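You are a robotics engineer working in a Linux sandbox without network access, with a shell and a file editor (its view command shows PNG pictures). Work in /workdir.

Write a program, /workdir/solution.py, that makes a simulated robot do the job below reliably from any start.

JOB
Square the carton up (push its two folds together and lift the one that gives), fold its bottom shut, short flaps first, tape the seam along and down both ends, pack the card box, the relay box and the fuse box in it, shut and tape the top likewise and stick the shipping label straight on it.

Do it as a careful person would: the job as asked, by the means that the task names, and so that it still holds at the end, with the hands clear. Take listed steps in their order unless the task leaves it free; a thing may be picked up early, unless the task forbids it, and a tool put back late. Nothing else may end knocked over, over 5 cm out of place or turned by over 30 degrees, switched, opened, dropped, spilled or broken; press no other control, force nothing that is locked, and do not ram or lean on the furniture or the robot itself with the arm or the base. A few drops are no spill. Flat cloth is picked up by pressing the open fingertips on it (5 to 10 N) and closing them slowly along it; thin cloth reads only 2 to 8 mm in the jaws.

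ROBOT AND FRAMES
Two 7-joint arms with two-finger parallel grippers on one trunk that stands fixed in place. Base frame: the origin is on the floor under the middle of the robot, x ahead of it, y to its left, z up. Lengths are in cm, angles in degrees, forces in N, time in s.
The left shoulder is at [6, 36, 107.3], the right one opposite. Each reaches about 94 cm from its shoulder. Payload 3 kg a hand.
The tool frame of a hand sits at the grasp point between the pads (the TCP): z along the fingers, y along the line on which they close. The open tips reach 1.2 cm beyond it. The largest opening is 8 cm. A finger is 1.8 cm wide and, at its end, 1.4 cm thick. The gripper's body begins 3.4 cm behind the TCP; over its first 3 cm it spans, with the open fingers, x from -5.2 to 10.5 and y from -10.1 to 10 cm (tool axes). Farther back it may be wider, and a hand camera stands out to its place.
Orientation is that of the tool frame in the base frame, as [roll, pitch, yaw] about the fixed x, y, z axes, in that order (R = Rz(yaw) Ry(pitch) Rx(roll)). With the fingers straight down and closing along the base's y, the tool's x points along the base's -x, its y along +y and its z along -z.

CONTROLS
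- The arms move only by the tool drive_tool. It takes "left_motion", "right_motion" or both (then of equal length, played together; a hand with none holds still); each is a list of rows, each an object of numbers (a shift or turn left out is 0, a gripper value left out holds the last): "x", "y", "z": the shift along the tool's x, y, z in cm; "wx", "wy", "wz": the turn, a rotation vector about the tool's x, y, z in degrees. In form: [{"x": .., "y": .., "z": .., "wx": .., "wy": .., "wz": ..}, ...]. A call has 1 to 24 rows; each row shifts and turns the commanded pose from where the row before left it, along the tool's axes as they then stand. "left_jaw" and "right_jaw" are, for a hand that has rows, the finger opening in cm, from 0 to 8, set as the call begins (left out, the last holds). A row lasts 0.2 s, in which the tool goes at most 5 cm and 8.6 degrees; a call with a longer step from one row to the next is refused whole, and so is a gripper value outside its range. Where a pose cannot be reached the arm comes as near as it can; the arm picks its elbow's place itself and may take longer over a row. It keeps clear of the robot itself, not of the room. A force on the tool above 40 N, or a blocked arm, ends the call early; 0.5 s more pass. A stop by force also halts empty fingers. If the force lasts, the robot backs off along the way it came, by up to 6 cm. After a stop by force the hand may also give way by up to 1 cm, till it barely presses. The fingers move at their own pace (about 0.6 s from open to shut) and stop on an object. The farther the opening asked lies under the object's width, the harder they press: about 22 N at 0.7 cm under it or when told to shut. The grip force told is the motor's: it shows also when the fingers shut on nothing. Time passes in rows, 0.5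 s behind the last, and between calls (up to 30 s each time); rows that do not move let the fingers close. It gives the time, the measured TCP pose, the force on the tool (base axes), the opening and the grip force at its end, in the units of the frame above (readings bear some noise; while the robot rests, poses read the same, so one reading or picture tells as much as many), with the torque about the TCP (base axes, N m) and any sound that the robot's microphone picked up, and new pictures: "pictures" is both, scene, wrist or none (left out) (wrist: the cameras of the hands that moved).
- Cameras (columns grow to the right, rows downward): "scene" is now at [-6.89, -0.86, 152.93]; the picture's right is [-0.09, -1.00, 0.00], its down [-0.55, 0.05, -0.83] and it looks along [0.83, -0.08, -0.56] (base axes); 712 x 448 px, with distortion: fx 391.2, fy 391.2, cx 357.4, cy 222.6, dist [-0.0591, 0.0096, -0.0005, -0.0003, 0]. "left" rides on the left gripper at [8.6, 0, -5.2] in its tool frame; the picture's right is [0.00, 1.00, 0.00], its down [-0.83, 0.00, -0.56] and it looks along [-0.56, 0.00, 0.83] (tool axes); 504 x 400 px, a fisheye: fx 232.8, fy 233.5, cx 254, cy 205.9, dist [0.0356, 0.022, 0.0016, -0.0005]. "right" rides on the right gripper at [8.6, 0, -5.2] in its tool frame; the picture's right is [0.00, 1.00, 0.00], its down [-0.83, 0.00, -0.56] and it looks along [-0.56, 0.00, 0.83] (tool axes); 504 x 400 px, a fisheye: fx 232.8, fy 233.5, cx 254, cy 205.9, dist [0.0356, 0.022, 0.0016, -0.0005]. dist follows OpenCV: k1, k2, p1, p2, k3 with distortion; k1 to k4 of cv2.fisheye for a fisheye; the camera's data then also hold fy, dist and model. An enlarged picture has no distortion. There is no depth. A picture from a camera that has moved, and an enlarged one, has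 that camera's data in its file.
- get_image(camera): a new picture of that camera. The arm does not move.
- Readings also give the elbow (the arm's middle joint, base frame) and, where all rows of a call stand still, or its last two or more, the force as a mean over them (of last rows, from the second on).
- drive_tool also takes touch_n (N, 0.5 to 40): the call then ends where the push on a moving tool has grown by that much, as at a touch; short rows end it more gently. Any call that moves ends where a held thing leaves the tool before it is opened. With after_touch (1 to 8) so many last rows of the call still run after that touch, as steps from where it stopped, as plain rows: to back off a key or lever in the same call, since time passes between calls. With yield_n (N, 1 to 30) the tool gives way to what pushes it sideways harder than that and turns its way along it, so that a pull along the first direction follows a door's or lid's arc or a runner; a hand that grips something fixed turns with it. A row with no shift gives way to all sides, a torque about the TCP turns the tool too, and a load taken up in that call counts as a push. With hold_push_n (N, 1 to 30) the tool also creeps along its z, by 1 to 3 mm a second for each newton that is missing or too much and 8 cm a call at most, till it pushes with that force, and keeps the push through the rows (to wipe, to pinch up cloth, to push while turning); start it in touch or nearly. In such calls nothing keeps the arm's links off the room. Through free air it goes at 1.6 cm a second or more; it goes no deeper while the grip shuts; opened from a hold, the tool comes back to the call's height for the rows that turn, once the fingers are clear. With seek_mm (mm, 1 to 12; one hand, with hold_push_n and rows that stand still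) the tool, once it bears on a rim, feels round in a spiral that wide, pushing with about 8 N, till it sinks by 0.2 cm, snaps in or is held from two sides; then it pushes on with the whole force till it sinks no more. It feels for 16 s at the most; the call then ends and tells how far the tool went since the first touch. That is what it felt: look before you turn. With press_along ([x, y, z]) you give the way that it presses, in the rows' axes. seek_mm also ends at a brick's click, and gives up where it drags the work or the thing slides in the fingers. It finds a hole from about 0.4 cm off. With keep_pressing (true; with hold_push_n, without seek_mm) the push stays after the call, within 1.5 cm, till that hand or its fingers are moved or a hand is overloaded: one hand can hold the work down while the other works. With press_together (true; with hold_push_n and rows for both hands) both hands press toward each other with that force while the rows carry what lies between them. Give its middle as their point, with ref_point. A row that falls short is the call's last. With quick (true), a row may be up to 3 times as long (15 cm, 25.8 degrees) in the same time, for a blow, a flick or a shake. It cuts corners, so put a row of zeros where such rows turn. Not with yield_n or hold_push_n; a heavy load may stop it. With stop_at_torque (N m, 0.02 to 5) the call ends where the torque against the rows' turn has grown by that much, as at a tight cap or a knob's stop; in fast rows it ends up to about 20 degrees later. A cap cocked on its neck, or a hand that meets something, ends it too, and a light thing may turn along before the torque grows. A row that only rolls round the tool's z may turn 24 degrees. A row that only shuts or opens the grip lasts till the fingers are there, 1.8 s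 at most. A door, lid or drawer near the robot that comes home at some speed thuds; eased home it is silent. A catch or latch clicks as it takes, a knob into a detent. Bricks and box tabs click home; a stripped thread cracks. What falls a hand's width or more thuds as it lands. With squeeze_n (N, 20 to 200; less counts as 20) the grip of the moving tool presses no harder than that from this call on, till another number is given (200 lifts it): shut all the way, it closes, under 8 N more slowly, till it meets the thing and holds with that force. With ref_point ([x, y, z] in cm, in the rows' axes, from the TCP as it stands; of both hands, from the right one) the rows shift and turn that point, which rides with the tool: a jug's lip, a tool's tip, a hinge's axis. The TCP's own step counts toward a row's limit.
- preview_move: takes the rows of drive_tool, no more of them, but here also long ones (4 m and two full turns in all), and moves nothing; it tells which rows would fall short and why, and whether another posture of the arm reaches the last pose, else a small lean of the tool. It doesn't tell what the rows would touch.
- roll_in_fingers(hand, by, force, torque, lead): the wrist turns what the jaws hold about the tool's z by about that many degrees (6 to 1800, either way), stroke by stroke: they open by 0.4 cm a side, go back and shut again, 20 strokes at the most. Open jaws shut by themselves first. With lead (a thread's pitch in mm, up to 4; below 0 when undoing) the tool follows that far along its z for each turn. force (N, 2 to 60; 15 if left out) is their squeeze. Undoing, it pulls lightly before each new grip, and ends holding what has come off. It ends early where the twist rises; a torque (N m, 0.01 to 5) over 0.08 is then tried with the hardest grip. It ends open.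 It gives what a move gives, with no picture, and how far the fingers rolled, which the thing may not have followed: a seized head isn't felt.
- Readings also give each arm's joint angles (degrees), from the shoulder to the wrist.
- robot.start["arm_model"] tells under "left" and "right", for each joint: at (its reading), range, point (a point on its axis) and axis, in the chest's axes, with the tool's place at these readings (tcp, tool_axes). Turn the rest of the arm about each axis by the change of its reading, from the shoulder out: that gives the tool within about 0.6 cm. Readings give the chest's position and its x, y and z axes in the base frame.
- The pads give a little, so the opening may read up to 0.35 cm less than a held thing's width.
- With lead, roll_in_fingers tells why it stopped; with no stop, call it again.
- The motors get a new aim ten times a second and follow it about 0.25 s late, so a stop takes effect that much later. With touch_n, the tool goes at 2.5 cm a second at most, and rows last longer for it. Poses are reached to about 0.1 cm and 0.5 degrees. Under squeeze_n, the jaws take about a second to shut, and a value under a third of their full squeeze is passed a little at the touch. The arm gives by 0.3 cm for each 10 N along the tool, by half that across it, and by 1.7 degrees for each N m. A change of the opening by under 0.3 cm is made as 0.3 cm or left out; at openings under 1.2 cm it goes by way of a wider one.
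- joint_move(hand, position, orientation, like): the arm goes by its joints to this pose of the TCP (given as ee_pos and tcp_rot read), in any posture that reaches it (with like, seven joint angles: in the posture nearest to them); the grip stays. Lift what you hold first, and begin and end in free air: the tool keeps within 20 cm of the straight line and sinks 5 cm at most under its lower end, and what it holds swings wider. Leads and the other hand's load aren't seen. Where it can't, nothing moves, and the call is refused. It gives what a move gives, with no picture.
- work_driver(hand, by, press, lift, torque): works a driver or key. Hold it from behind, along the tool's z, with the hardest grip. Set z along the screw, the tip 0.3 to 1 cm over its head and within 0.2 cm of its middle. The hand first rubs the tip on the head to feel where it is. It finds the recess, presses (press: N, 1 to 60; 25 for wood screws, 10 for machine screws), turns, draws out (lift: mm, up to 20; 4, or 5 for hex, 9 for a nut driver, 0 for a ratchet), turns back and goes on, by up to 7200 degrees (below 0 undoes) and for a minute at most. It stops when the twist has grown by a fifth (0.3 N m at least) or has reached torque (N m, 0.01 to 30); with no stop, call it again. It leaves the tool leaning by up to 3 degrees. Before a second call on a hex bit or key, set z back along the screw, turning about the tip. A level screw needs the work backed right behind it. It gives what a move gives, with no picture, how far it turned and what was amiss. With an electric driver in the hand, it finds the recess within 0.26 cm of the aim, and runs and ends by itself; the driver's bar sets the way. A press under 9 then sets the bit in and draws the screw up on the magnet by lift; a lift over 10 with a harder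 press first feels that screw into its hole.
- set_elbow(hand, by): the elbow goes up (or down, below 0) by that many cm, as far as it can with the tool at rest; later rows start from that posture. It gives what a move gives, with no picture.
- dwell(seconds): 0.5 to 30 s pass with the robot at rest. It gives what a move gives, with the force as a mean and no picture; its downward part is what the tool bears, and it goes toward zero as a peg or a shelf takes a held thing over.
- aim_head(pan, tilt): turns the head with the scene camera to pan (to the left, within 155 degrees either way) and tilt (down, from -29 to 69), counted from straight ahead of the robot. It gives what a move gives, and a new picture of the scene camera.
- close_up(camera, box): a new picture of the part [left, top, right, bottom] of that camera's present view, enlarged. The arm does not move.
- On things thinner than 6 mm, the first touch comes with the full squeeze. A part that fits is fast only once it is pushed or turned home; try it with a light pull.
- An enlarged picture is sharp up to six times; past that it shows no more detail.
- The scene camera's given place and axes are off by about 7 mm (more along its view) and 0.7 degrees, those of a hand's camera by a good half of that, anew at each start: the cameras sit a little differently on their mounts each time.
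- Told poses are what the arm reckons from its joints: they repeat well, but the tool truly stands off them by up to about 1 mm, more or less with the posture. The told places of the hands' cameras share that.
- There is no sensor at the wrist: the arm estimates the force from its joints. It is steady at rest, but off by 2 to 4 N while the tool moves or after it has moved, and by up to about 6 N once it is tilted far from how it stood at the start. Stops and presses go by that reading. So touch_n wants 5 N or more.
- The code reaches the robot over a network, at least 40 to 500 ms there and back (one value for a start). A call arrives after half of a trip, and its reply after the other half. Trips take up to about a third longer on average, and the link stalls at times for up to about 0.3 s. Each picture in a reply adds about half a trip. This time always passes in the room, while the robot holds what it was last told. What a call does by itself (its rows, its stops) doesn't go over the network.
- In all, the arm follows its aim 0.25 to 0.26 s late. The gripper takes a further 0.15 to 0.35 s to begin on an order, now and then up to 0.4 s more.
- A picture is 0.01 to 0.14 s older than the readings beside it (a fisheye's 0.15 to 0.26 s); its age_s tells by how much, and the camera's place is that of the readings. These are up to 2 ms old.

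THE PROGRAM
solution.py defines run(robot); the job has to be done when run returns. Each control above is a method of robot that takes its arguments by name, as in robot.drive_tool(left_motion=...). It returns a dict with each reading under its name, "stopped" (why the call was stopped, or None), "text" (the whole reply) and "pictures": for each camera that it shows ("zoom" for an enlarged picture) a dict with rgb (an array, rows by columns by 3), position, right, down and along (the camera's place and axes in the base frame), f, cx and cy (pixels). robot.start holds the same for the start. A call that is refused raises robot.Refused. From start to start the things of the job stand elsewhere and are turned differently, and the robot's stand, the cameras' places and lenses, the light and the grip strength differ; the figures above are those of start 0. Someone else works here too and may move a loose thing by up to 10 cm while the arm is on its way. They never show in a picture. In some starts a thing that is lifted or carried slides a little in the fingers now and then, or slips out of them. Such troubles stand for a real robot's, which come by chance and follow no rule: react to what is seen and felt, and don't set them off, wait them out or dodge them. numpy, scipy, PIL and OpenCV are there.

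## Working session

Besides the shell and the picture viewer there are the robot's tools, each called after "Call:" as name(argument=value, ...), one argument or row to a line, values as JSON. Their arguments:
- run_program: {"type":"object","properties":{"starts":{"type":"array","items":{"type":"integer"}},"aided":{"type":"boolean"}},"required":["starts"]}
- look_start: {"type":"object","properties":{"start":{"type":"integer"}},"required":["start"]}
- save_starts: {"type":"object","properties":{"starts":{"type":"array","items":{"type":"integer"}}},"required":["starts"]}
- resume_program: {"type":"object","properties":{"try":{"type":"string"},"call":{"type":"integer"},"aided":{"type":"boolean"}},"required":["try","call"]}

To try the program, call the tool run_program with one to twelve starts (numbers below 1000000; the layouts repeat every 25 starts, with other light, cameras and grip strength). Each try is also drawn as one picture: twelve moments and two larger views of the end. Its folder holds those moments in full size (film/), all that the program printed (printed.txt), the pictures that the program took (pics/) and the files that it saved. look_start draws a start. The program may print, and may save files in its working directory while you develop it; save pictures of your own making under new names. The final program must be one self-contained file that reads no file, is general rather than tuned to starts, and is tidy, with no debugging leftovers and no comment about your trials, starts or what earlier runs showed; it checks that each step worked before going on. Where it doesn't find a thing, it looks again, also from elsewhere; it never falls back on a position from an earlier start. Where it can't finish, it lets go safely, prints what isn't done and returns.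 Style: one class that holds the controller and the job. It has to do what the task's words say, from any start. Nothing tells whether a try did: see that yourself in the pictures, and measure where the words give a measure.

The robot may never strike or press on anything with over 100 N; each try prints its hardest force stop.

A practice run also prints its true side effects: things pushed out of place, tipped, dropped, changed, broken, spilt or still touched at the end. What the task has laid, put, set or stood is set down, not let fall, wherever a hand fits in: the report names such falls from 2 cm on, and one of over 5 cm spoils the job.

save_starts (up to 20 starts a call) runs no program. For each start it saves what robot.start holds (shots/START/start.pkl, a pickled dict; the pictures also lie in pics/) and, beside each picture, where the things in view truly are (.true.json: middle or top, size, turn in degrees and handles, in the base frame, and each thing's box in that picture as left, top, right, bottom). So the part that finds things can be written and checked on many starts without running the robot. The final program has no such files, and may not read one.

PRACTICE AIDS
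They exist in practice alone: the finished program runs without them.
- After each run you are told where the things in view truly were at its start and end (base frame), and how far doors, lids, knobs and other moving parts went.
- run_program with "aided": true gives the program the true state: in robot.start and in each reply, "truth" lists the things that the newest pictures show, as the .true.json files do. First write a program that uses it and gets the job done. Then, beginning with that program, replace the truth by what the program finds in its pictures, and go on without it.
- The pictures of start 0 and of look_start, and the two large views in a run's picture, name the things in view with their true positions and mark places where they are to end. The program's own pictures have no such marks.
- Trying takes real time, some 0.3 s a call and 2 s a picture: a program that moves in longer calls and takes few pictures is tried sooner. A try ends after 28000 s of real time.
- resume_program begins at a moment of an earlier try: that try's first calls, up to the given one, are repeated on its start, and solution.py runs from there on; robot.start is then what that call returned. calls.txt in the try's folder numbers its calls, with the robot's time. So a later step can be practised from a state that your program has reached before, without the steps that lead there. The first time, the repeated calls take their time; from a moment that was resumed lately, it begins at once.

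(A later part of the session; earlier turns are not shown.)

```bash
cd /workdir; ls; wc -l src/*.py; ls runs | tail -20
```

```text
dev
pics
runs
shots
solution.py
src
start0
t_list.py
   48 src/a_head.py
  302 src/b_geo.py
  192 src/c_vis.py
  342 src/d_ctl.py
  108 src/e_box.py
  132 src/f_erect.py
   37 src/g_fold.py
  102 src/h_gun.py
   81 src/h_tape.py
  119 src/i_pack.py
   64 src/j_label.py
   53 src/z_run.py
 1580 total
079_start17
080_start17
081_start4
082_start6
083_start10
083_start11
083_start12
083_start16
083_start17
083_start2
083_start3
083_start4
083_start5
083_start6
083_start7
083_start9
084_start5
085_start5
086_start9
087_start5
```

```bash
cd /workdir; cat src/a_head.py src/b_geo.py
```

```text
"""Erects, packs, tapes and labels a carton with two arms.

Lengths are in cm, angles in degrees and forces in N, all in the robot's base frame.
Every thing is modelled as a set of cuboids. The same models serve to find the things
by their outlines in the pictures and to keep the hands clear of them.
"""
import itertools
import math

import cv2
import numpy as np
from scipy.optimize import least_squares
from scipy.spatial.transform import Rotation

LEFT, RIGHT = 'left', 'right'
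HANDS = (LEFT, RIGHT)
SIDE = {LEFT: 1, RIGHT: -1}
TABLE = 74.0
INWARD = {LEFT: np.array([0, -1, 0]), RIGHT: np.array([0, 1, 0])}
UP = np.array([0.0, 0.0, 1.0])
DOWN = np.diag([-1.0, 1.0, -1.0])       # tool axes: fingers down, camera toward the robot
TIP = 1.2                               # from the tool's centre to the fingertips

# The carton: half its inner length, width and wall height, its board and its flaps.
HALF_L, HALF_W, HALF_H, BOARD, FLAP = 12.0, 8.5, 5.05, 0.35, 8.6
BOTTOM_RIM, TOP_RIM = TABLE + 18.7, TABLE + 10.3    # its upper hinges when it is upside down, and upright
BOXES = {'card box': (15.0, 5.4, 3.6), 'relay box': (10.5, 4.8, 2.8), 'fuse box': (8.5, 4.2, 3.2)}
COLOURS = {'carton': 'brown', 'card box': 'black', 'relay box': 'white', 'fuse box': 'yellow'}
LEG = 5.3                               # how far the tape runs down an end wall
LABEL, FEEDER = (11.4, 7.6), (11.8, 12.0, 7.5)

# The tape gun, in its own axes: from the handle to the roller, toward the roll, and up.
GUN_Z = TABLE + 2.9
ROLL, ROLLER, HANDLE = np.array([3.68, 1.05, 0]), np.array([14.15, -5.05, 0]), np.array([-4.0, -1.7, 0.2])

RACK = (66, -64)                        # free table, where a fallen gun is laid out again
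HANDOVER = (43, 4, 98)                  # free air, where the hands turn it over between them

# Where the hands wait and look from (x, y, z, yaw), and where each thing is looked for (x, y, yaws).
PARK = {LEFT: (42, 52, 110, 0), RIGHT: (42, -60, 110, 0)}
LOOKOUTS = {RIGHT: ((66, -40, 106, 0), (70, -36, 102, 90), (76, -30, 106, 170)),
            LEFT: ((66, 0, 106, 0), (66, -4, 100, -90), (70, -4, 106, -170))}
GUN_LOOKOUTS = ((60, -52, 106, 0), (72, -66, 106, 90), (77, -52, 106, 170))
ZONES = {'carton': ((56, 88), (-45, -2), range(-40, 41, 5)), 'label': ((70, 102), (-16, 26), range(-60, 61, 10)),
         'gun': ((64, 100), (-88, -42), range(-50, 61, 10)), 'fuse box': ((55, 100), (-22, 42), range(0, 180, 10)),
         'relay box': ((55, 100), (-22, 42), range(0, 180, 10)), 'card box': ((55, 100), (-22, 42), range(0, 360, 10))}


# ---------------------------------------------------------------- geometry

def vec(*values):
    return np.array(values, float)


def unit(v):
    return v / np.linalg.norm(v, axis=-1, keepdims=True)


def sin(angle):
    return math.sin(math.radians(angle))


def cos(angle):
    return math.cos(math.radians(angle))


def rx(a):
    return np.array([[1, 0, 0], [0, cos(a), -sin(a)], [0, sin(a), cos(a)]])


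def ry(a):
    return np.array([[cos(a), 0, sin(a)], [0, 1, 0], [-sin(a), 0, cos(a)]])


def rz(a):
    return np.array([[cos(a), -sin(a), 0], [sin(a), cos(a), 0], [0, 0, 1]])


def wrap(angle, period=360):
    return (angle + period / 2) % period - period / 2


def turn_between(a, b):
    """Rotation vector, in degrees and in a's axes, that turns axes a into axes b."""
    return Rotation.from_matrix(a.T @ b).as_rotvec(degrees=True)


def turned(axes, turn):
    return axes @ Rotation.from_rotvec(turn, degrees=True).as_matrix()


def cuboid(centre, half, axes=np.eye(3)):
    """A cuboid as the 3 x 4 map of the cube from -1 to 1."""
    return np.column_stack([axes * half, centre])


def disc(centre, radius, half_height, slabs=8):
    half = (radius * cos(90 / slabs), radius * sin(90 / slabs), half_height)
    return [cuboid(centre, half, rz(180 * i / slabs)) for i in range(slabs)]


def placed(parts, position, axes):
    parts = axes @ np.array(parts)
    parts[:, :, 3] += position
    return parts


def grown(parts, margin):
    return parts * (1 + margin * vec(1, 1, 1, 0) / np.linalg.norm(parts, axis=1, keepdims=True))


def on_table(parts, pose, z=TABLE):
    return placed(parts, vec(pose[0], pose[1], z), rz(pose[2]))


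def within(frame, pose):
    """A hand's pose in the base frame, given one in a frame (x, y, yaw) that lies on the floor."""
    return vec(frame[0], frame[1], 0) + rz(frame[2]) @ pose[0], rz(frame[2]) @ pose[1]


def moved(frame, x=0.0, y=0.0, yaw=0.0):
    return vec(*within(frame, (vec(x, y, 0), DOWN))[0][:2], frame[2] + yaw)


def raised(pose, by):
    return pose[0] + by * UP, pose[1]


def backed(pose, by):
    return pose[0] - by * pose[1][:, 2], pose[1]


def between(a, b, share):
    return a[0] + share * (b[0] - a[0]), turned(a[1], share * turn_between(a[1], b[1]))


def gap(parts, others):
    """The least distance between two sets of cuboids, or a little less; below 0 where they overlap."""
    a, b = (np.swapaxes(p, 2, 3) for p in np.broadcast_arrays(parts[:, None], others[None]))
    edges = np.concatenate([a[:, :, :3], b[:, :, :3]], 2)
    crossed = np.cross(a[:, :, :3, None], b[:, :, None, :3]).reshape(*a.shape[:2], 9, 3)
    ways = np.swapaxes(unit(np.concatenate([edges, crossed], 2) + 1e-9), 2, 3)
    return (abs((a - b)[:, :, 3:] @ ways) - abs(edges @ ways).sum(2, keepdims=True)).max(3).min()


def pierced(parts, eye, points):
    """Whether the line of sight to each point passes through one of the cuboids."""
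    hit = np.zeros(len(points), bool)
    for part in parts:
        inverse = np.linalg.inv(part[:, :3])
        start, way = inverse @ (eye - part[:, 3]), (points - eye) @ inverse.T + 1e-12
        a, b = (-1 - start) / way, (1 - start) / way
        hit |= np.maximum(np.minimum(a, b).max(1), 0) < np.maximum(a, b).min(1)
    return hit


def edge_points(parts, spacing):
    """Points along all edges: their cuboid's number, their place on the cube and their edge's axis."""
    number, place, axis = [], [], []
    for i, part in enumerate(parts):
        for k in range(3):
            count = int(2 * np.linalg.norm(part[:, k]) / spacing + 0.5)
            along = (2 * np.arange(count) + 1) / max(count, 1) - 1
            for a, b in itertools.product((-1, 1), repeat=2):
                place.append(np.roll(np.column_stack([along, along * 0 + a, along * 0 + b]), k, 1))
                number += [i] * count
                axis += [k] * count
    place = np.vstack(place)
    return np.array(number), np.column_stack([place, np.ones(len(place))]), np.array(axis)


def points_of(parts, number, place):
    return np.einsum('nij,nj->ni', parts[number], place)


def skeleton(parts):
    return points_of(parts, *edge_points(parts, 0.7)[:2])


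# ---------------------------------------------------------------- models

def carton_parts(corner=90.0, upper=(0, 0, 0, 0), lower=(0, 0, 0, 0)):
    """Walls and flaps round the middle of a carton whose length lies along x.

    corner is the angle between its walls. The flaps are listed right, far, left, near;
    their angles count inward from straight.
    """
    along, across = vec(HALF_L, 0, 0), HALF_W * vec(cos(corner), sin(corner), 0)
    parts = []
    for i, (middle, half) in enumerate(((-across, along), (along, across), (across, -along), (-along, -across))):
        width = np.linalg.norm(half)
        axes = rz(math.degrees(math.atan2(half[1], half[0])))
        middle = middle - axes[:, 1] * BOARD / 2
        hinge = HALF_H - BOARD * (i % 2)
        parts.append(cuboid(middle, (width, BOARD / 2, hinge), axes))
        for way, angle in ((1, upper[i]), (-1, lower[i])):
            flap = axes @ rx(-way * angle)
            centre = middle + way * (hinge * UP + FLAP / 2 * flap[:, 2])
            parts.append(cuboid(centre, (width - BOARD, BOARD / 2, FLAP / 2), flap))
    return np.array(parts)


def lying_carton(pose, corner):
    """The carton on its side. pose is that of the wall it lies on."""
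    middle = vec(0, -HALF_W * cos(corner), BOARD + HALF_W * sin(corner))
    return on_table(placed(carton_parts(corner), middle, rz(-90) @ rx(90)), pose)


def standing_carton(pose, rim, corner, flaps):
    """The carton with its upper hinges at the height rim: on its shut bottom, or on its open top flaps."""
    lower = 90 if rim == TOP_RIM else 0
    return on_table(carton_parts(corner, flaps, [lower] * 4), pose, rim - HALF_H)


def sheet_parts(size, pose, z):
    return on_table([cuboid(0 * UP, (size[0] / 2, size[1] / 2, 0.02))], pose, z)


def feeder_parts(label_pose):
    size = vec(*FEEDER)
    feeder = on_table([cuboid((2.6, 0, size[2] / 2 - 0.1), size / 2)], label_pose)
    return np.vstack([feeder, sheet_parts(LABEL, label_pose, TABLE + size[2])])


def gun_parts(place, axes):
    """The gun's red handle, its orange roll, the red hub on that, and the head with its side plate."""
    parts = ([cuboid((-8.73, -1.69, -0.11), (6.38, 0.94, 1.52))], disc(ROLL, 5.4, 2.5), disc(ROLL + 2.4 * UP, 3.7, 0.05),
             [cuboid((11, -3.7, 0), (4.3, 2.6, 2.9)), cuboid((4.8, -1.3, -2.8), (8.3, 2.7, 0.1))])
    return [placed(part, place, axes) for part in parts]


def hand_parts(pose, opening):
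    parts = [cuboid((0, 0, -7.55), (2.2, 10.1, 3.95)), cuboid((-4.1, 0, -6.55), (1.1, 1.6, 1.85)),
             cuboid((9.15, 0, -6.8), (1.65, 1.3, 1.7)), cuboid((0, 0, -17), (4.2, 4.2, 5.7)),
             cuboid((0, 6.5, -14.3), (2, 2.3, 2.7))]
    for side in (1, -1):
        parts += [cuboid((0, side * (opening / 2 + 0.7), 0), (0.9, 0.7, TIP)),
                  cuboid((0, side * (opening / 2 + 1.1), -2.6), (1.0, 1.1, 1.0))]
    return placed(parts, *pose)


# ---------------------------------------------------------------- poses of the hands

def leaning(hand, tilt):
    """Tool axes with the jaws along x, the camera outward and the fingertips leading inward by tilt."""
    return rx(-SIDE[hand] * tilt) @ rz(-SIDE[hand] * 90) @ DOWN


def tip_at(point, axes, edge=0.0):
    """The pose that puts the fingertips at the point; edge is along their width."""
    return point - axes @ vec(edge, 0, TIP), axes


def at_fold(hand, x, inward, z, tilt=8.0, roll=0.0):
    """The fingertips' leading edge at the flat carton's fold, in the carton's frame. roll lifts the hand's far end."""
    fold = HALF_L if hand == LEFT else -HALF_L - 2 * HALF_W
    return tip_at(vec(x, fold - SIDE[hand] * inward, z + 1.4 * sin(roll)), ry(-roll) @ leaning(hand, tilt), -0.9)


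def beside(hand, x, y, z, tilt):
    """The fingertips y out from the seam on the hand's own side, in the carton's frame."""
    return tip_at(vec(x, SIDE[hand] * y, z), leaning(hand, tilt))


def on_flap(hand, rim, angle, tilt, x, radius):
    """The fingertips on the outside of a long flap that is folded in by the angle."""
    out = BOARD / 2 + 0.9 * abs(cos(angle + tilt))
    y = HALF_W + BOARD / 2 - radius * sin(angle) + out * cos(angle)
    return beside(hand, x, y, rim + radius * cos(angle) + out * sin(angle), tilt)


def sideways(hand, middle, roll, half, droop=0.0):
    """The fingertips against a wall that is half away from middle. At roll 0 the camera is on top."""
    side, droop = SIDE[hand], droop * cos(roll)
    axes = ry(roll) @ rx(side * 90) @ rz(side * 90) @ ry(-droop)
    return tip_at(middle + vec(0, side * (half + 0.9 * abs(sin(droop))), 0), axes)


def box_grasps(size, firm):
    """Grasps of a box in its own frame, from the plainest on. Those that aren't firm may be askew or at its very end."""
    length, _, height = size
    options = itertools.product((0, 1, -1, 2, -2, 3, -3), (0, 16, -16, 30, -30, 42), (0, 180), (0, 30, -30))
    for shift, pitch, flip, skew in sorted(options, key=lambda o: abs(o[0]) + abs(o[1]) / 12 + abs(o[3])):
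        along = shift * (length / 2 - 1.5) / 3
        if not firm or (abs(along) < 4.5 and not skew):
            yield vec(along, 0, TABLE + height - 0.7), rz(flip + skew) @ DOWN @ ry(pitch)


def on_handle(along=HANDLE[0]):
    """The grasp of the lying gun, in its frame on the floor."""
    return vec(along, HANDLE[1], GUN_Z + HANDLE[2]), ry(-19) @ DOWN


def handle_grasp(along, pitch, flip, side):
    """A grasp in the gun's own axes, from so far round the handle; with flip, the camera is toward the roller."""
    return vec(along, HANDLE[1], 0) + rx(side) @ (HANDLE * UP), rx(side) @ ry(-pitch) @ rz(flip) @ DOWN


def taping(x, z, lean, twist=0.0, slid=0.0):
    """The pose that holds the gun's roller on the seam at x and z, with the handle leaning toward the robot.

    twist turns the hand alone, which presses the roller toward the robot; slid is how far the gun hangs low.
    """
    gun = ry(-lean) @ rx(90) @ rz(-90)
    return vec(x, 0, z) + gun @ (HANDLE - ROLLER - (slid, 0, 0)), ry(twist) @ gun @ ry(-19.7) @ DOWN


def pinching(heading, z, pitch, back=0.0):
    """The left hand's pinch of the label's near left corner, in the label's frame on the floor."""
    corner = vec(0.4 - LABEL[0] / 2, LABEL[1] / 2 - 0.5, z)
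    return corner - back * rz(heading)[:, 0], rz(heading) @ ry(90 + pitch) @ rz(-90)


def dab(x, y, z, tilt=0):
    """The right hand's fingertips z over the shut top, in a frame on the floor."""
    return tip_at(vec(x, y, TOP_RIM + 0.2 + z), leaning(RIGHT, tilt), 0.9 * (tilt > 0))


def from_shoulder(hand, place):
    return place - vec(6, 36 * SIDE[hand], 107.3)


def bearing(hand, place):
    x, y, _ = from_shoulder(hand, place)
    return math.degrees(math.atan2(y, x))


def wrist_angle(hand, pose):
    """About what the last joint reads when the fingers point down in this pose."""
    yaw = math.degrees(math.atan2(-pose[1][0, 1], pose[1][1, 1]))
    return wrap(SIDE[hand] * (yaw - bearing(hand, pose[0])) + 45) - 45


def usual_posture(hand, pose):
    """Joint angles that leave the joints free to go on from the pose, with the fingers down or for the label."""
    if pose[1][2, 2] > -0.6:
        return 10, 50, 15, 90, 120, 20, -55
    return -SIDE[hand] * bearing(hand, pose[0]), 0, 0, 115, 0, 60, wrist_angle(hand, pose)


def stretch(hand, pose):
    """How far the arm's wrist is from its shoulder, as a share of what is comfortable."""
    x, y, z = from_shoulder(hand, pose[0]) @ pose[1]
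    return math.hypot(math.hypot(x, y) - 8.8, z - 20.7) / 70.3


def reachable(hand, pose):
    return stretch(hand, pose) < 1 and -204 < wrist_angle(hand, pose) < 100
```

```bash
cd /workdir; cat src/c_vis.py
```

```text
# ---------------------------------------------------------------- vision

def ramp(x, low, high):
    return np.clip((x - low) / (high - low), 0, 1)


def likeness(rgb, colour):
    """How much each pixel has the named colour, from 0 to 1. The table's grey is (1, 1, 1) in rgb."""
    r, g, b = np.moveaxis(rgb, -1, 0)
    light, warm, red = (r + g + b) / 3, (r - b) / (r + b + 0.15), (r - g) / (r + g + 0.15)
    if colour == 'brown':
        return ramp(warm, 0.02, 0.21)
    if colour == 'black':
        return ramp(np.log(b + 0.01), 0, -1.0) * np.maximum(ramp(red, 0.09, 0.06), ramp(r, 0.5, 0.4))
    if colour == 'white':
        return ramp(light, 1.0, 1.8)
    if colour == 'yellow':
        return ramp(warm - 2.2 * np.maximum(red, 0), 0.02, 0.3)
    if colour == 'orange':
        return ramp(red, 0.02, 0.17)
    return ramp(red - 0.4 * np.maximum(warm, 0), 0.02, 0.2)


def eye_of(view, mounts):
    """The camera's place and axes, corrected by what is known of its mounting error."""
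    error = mounts[view['camera']]
    return view['position'] + view['axes'] @ error[:3], turned(view['axes'], error[3:])


def pixels(view, mounts, points):
    eye, axes = eye_of(view, mounts)
    x, y, z = np.moveaxis((points - eye) @ axes, -1, 0)
    k = view.get('dist')
    if view.get('model') == 'fisheye':
        r = np.hypot(x, y) + 1e-9
        t = np.arctan2(r, z)
        gain = t * (1 + k[0] * t ** 2 + k[1] * t ** 4 + k[2] * t ** 6 + k[3] * t ** 8) / r
        a, b = x * gain, y * gain
    else:
        a, b = x / np.maximum(z, 1e-3), y / np.maximum(z, 1e-3)
        if k is not None:
            r2 = np.minimum(a * a + b * b, 3)
            gain = 1 + k[0] * r2 + k[1] * r2 ** 2 + k[4] * r2 ** 3
            a, b = (a * gain + 2 * k[2] * a * b + k[3] * (r2 + 2 * a * a),
                    b * gain + 2 * k[3] * a * b + k[2] * (r2 + 2 * b * b))
    return view['f'] * a + view['cx'], view.get('fy', view['f']) * b + view['cy']


def colours_at(view, mounts, points):
    """The picture's colours at a two-dimensional array of points; NaN where it doesn't show them."""
    u, v = (np.float32(np.clip(c, -9, 9999)) for c in pixels(view, mounts, points))
    return cv2.remap(view['image'], u, v, cv2.INTER_LINEAR, borderValue=(np.nan,) * 3)


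def floor_plan(corner, counts, step):
    x, y = np.indices(counts) * step
    return np.dstack([corner[0] + x, corner[1] + y, x * 0 + TABLE])


def table_grey(view, mounts, cast=None):
    """The table's colour in a picture; cast is that colour in an earlier one of the same camera."""
    rgb = colours_at(view, mounts, floor_plan((57, -80), (57, 154), 0.7)).reshape(-1, 3)
    rgb = rgb[rgb.sum(1) > 120]
    grey, slack = (np.ones(3), 0.16) if cast is None else (cast, 0.07)
    for _ in range(4):
        r, g, b = (rgb / grey).T
        near = abs(r - b) < slack * (r + b)
        if slack < 0.1:
            near &= abs(np.log(g + 1e-3)) < 0.45
        if near.sum() < 30:
            break
        grey, slack = np.median(rgb[near], 0), 0.07
    return grey


def search(view, mounts, shapes, zone, yaws, hidden=()):
    """Roughly, the pose (x, y, yaw) within zone at which the outlines of shapes(pose) best hold their colours."""
    eye, step, rim = eye_of(view, mounts)[0], 0.4, 3
    pose, score = vec(np.mean(zone[0]), np.mean(zone[1]), 0), -1
    cube = np.array([(*corner, 1) for corner in itertools.product((-1, 1), repeat=3)]).T
    for _ in range(3):
        matches = 0
        for i, (_, colour) in enumerate(shapes(pose)):
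            rays = np.array([np.moveaxis(shapes(vec(*pose[:2], yaw))[i][0] @ cube, 1, 2) for yaw in yaws]) - eye
            shadows = (eye + rays * (TABLE - eye[2]) / rays[..., 2:])[..., :2] - pose[:2]
            low = shadows.min((0, 1, 2)) - (rim + 1) * step
            size = np.int32((shadows.max((0, 1, 2)) - low) / step) + rim + 2
            plan = floor_plan(np.array(zone)[:, 0] + low, np.int32(np.ptp(zone, axis=1) / step) + size, step)
            seen = np.float32(np.nan_to_num(likeness(colours_at(view, mounts, plan), colour), nan=0.1))
            seen[pierced(hidden, eye, plan.reshape(-1, 3)).reshape(seen.shape)] = 0.1
            patterns = []
            for shadow in np.int32((shadows - low)[..., ::-1] / step * 16):
                inside = np.zeros(size, np.uint8)
                for corners in shadow:
                    cv2.fillConvexPoly(inside, cv2.convexHull(corners), 1, shift=4)
                ring = cv2.dilate(inside, np.ones((3, 3), np.uint8), iterations=rim) - inside
                patterns.append(np.float32(inside / inside.sum() - ring / ring.sum()))
            matches = matches + np.array([cv2.matchTemplate(seen, p, cv2.TM_CCORR) for p in patterns])
        turn, row, column = np.unravel_index(matches.argmax(), matches.shape)
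        pose, score = vec(zone[0][0] + row * step, zone[1][0] + column * step, yaws[turn]), matches.max() / (i + 1)
    return pose, score


def outline(view, mounts, parts, colour, reach, hidden=()):
    """Looks for the colour's edge within reach of the parts' outline.

    Returns the outline's points where it is found (as cuboid number and place), the normals
    of the planes of sight through the edge in the camera's axes, and how many points were tried.
    """
    eye, axes = eye_of(view, mounts)
    number, place, axis = edge_points(parts, 0.5)
    points, tangent = points_of(parts, number, place), parts[number, :, axis]
    normal = unit(np.cross(tangent, points - eye))
    ahead, behind = (pierced(parts, eye, points + side * 0.01 * normal) for side in (1, -1))
    normal[ahead] *= -1
    keep = (ahead != behind) & ~pierced(parts, eye, points + 0.8 * normal) & ~pierced(hidden, eye, points)
    number, place, points, tangent, normal = (a[keep] for a in (number, place, points, tangent, normal))
    if not keep.any():
        return number, place, normal, 0
    pixel = np.linalg.norm(points - eye, axis=1).mean() / view['f']
    step, flank = max(pixel / 2, reach / 16), 6
    count = int(reach / step) + 2
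    offsets = step * (np.arange(2 * (count + flank)) - count - flank + 0.5)
    profile = likeness(colours_at(view, mounts, points[:, None] + normal[:, None] * offsets[:, None]), colour)
    shown = np.isfinite(profile).all(1)
    total = np.pad(np.cumsum(np.nan_to_num(profile), 1), ((0, 0), (1, 0)))
    drop = (2 * total[:, flank:-flank] - total[:, :-2 * flank] - total[:, 2 * flank:]) / flank
    best = drop.argmax(1)
    a, b, c = (drop[np.arange(len(best)), np.clip(best + i, 0, 2 * count)] for i in (-1, 0, 1))
    found = shown & (b > 0.2) & (best > 0) & (best < 2 * count)
    offset = step * (best - count + 0.5 * (a - c) / np.minimum(a - 2 * b + c, -1e-6))
    planes = unit(np.cross(tangent, points + normal * offset[:, None] - eye)) @ axes
    return number[found], place[found], planes[found], shown.sum()


def refine(views, mounts, shapes, start, slack, reaches, hidden=()):
    """Fits numbers to the outlines in the views.

    shapes(numbers) gives a list of (parts, colour); mounts may be a function of the numbers too.
    slack is how far each number may be from its start. Returns the numbers and the share of the
    outline that agrees with the pictures.
    """
    mounts_of = mounts if callable(mounts) else lambda _: mounts
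    start, slack = np.array(start, float), np.array(slack, float)
    numbers, share = start, 0.0
    for reach in reaches:
        edges = [(view, i, outline(view, mounts_of(numbers), parts, colour, reach, hidden))
                 for view in views for i, (parts, colour) in enumerate(shapes(numbers))]

        def misses(trial):
            models, rows = shapes(trial), []
            for view, i, (number, place, planes, _) in edges:
                eye, axes = eye_of(view, mounts_of(trial))
                rows.append(((points_of(models[i][0], number, place) - eye) @ axes * planes).sum(1))
            return np.concatenate(rows)

        def costs(trial):
            miss = misses(trial) / (0.25 * reach)
            return np.concatenate([0.5 * np.sign(miss) * np.sqrt(np.log1p(miss ** 2)), (trial - start) / slack])

        numbers = least_squares(costs, numbers, x_scale=slack, max_nfev=12, ftol=1e-3).x
        share = (abs(misses(numbers)) < 0.25).sum() / max(sum(edge[2][3] for edge in edges), 30)
    return numbers, share


def guess_gun(views, mounts, low, high):
    """Roughly, the place and axes of the gun between the corners low and high, however it lies.

    Random poses are rated by the colours that the views show at the handle, the hub and the roll.
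    """
    def colours(view, points, red):
        rgb = colours_at(view, mounts, points)
        return np.nan_to_num(np.where(red, likeness(rgb, 'red'), likeness(rgb, 'orange')) - 0.5)

    ring, middle = np.array([rz(a)[:, 0] for a in range(0, 360, 40)]), vec(-8.7, -1.7, 0)
    marks = np.vstack([middle + np.outer(range(-6, 7), (1, 0, 0)), ROLL + 2.5 * (ring + UP),
                       ROLL + 4.5 * ring + 2.5 * UP, ROLL + 5.2 * ring + UP, ROLL + 5.2 * ring - UP]) - middle
    normals = np.vstack([np.zeros((13, 3)), np.tile(UP, (18, 1)), ring, ring])
    random, count = np.random.default_rng(0), 12000
    cloud = random.uniform(low, high, (500, 500, 3))
    places = cloud.reshape(-1, 3)[np.argsort(-sum(colours(view, cloud, True) for view in views), None)[:200]]
    places, turns = random.choice(places, count), Rotation.from_quat(random.normal(size=(count, 4)))
    for spread in (2, 1.2, 0.7, 0.4, 0):
        axes = turns.as_matrix()
        points = places[:, None] + marks @ np.swapaxes(axes, 1, 2)
        score = sum((colours(view, points, np.arange(len(marks)) < 22)
                     * (((view['position'] - places)[:, None] @ axes)[:, 0] @ normals.T >= 0)).sum(1) for view in views)
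        score -= 100 * (points[..., 2].min(1) < TABLE - 0.5 - spread)
        best = random.choice(np.argsort(-score)[:1 + int(30 * spread)], count)
        places = places[best] + random.normal(0, spread / 2, (count, 3))
        turns = turns[best] * Rotation.from_rotvec(random.normal(0, spread, (count, 3)) * (25, 5, 5), degrees=True)
    return places[0] - turns[0].apply(middle), turns[0].as_matrix()
```

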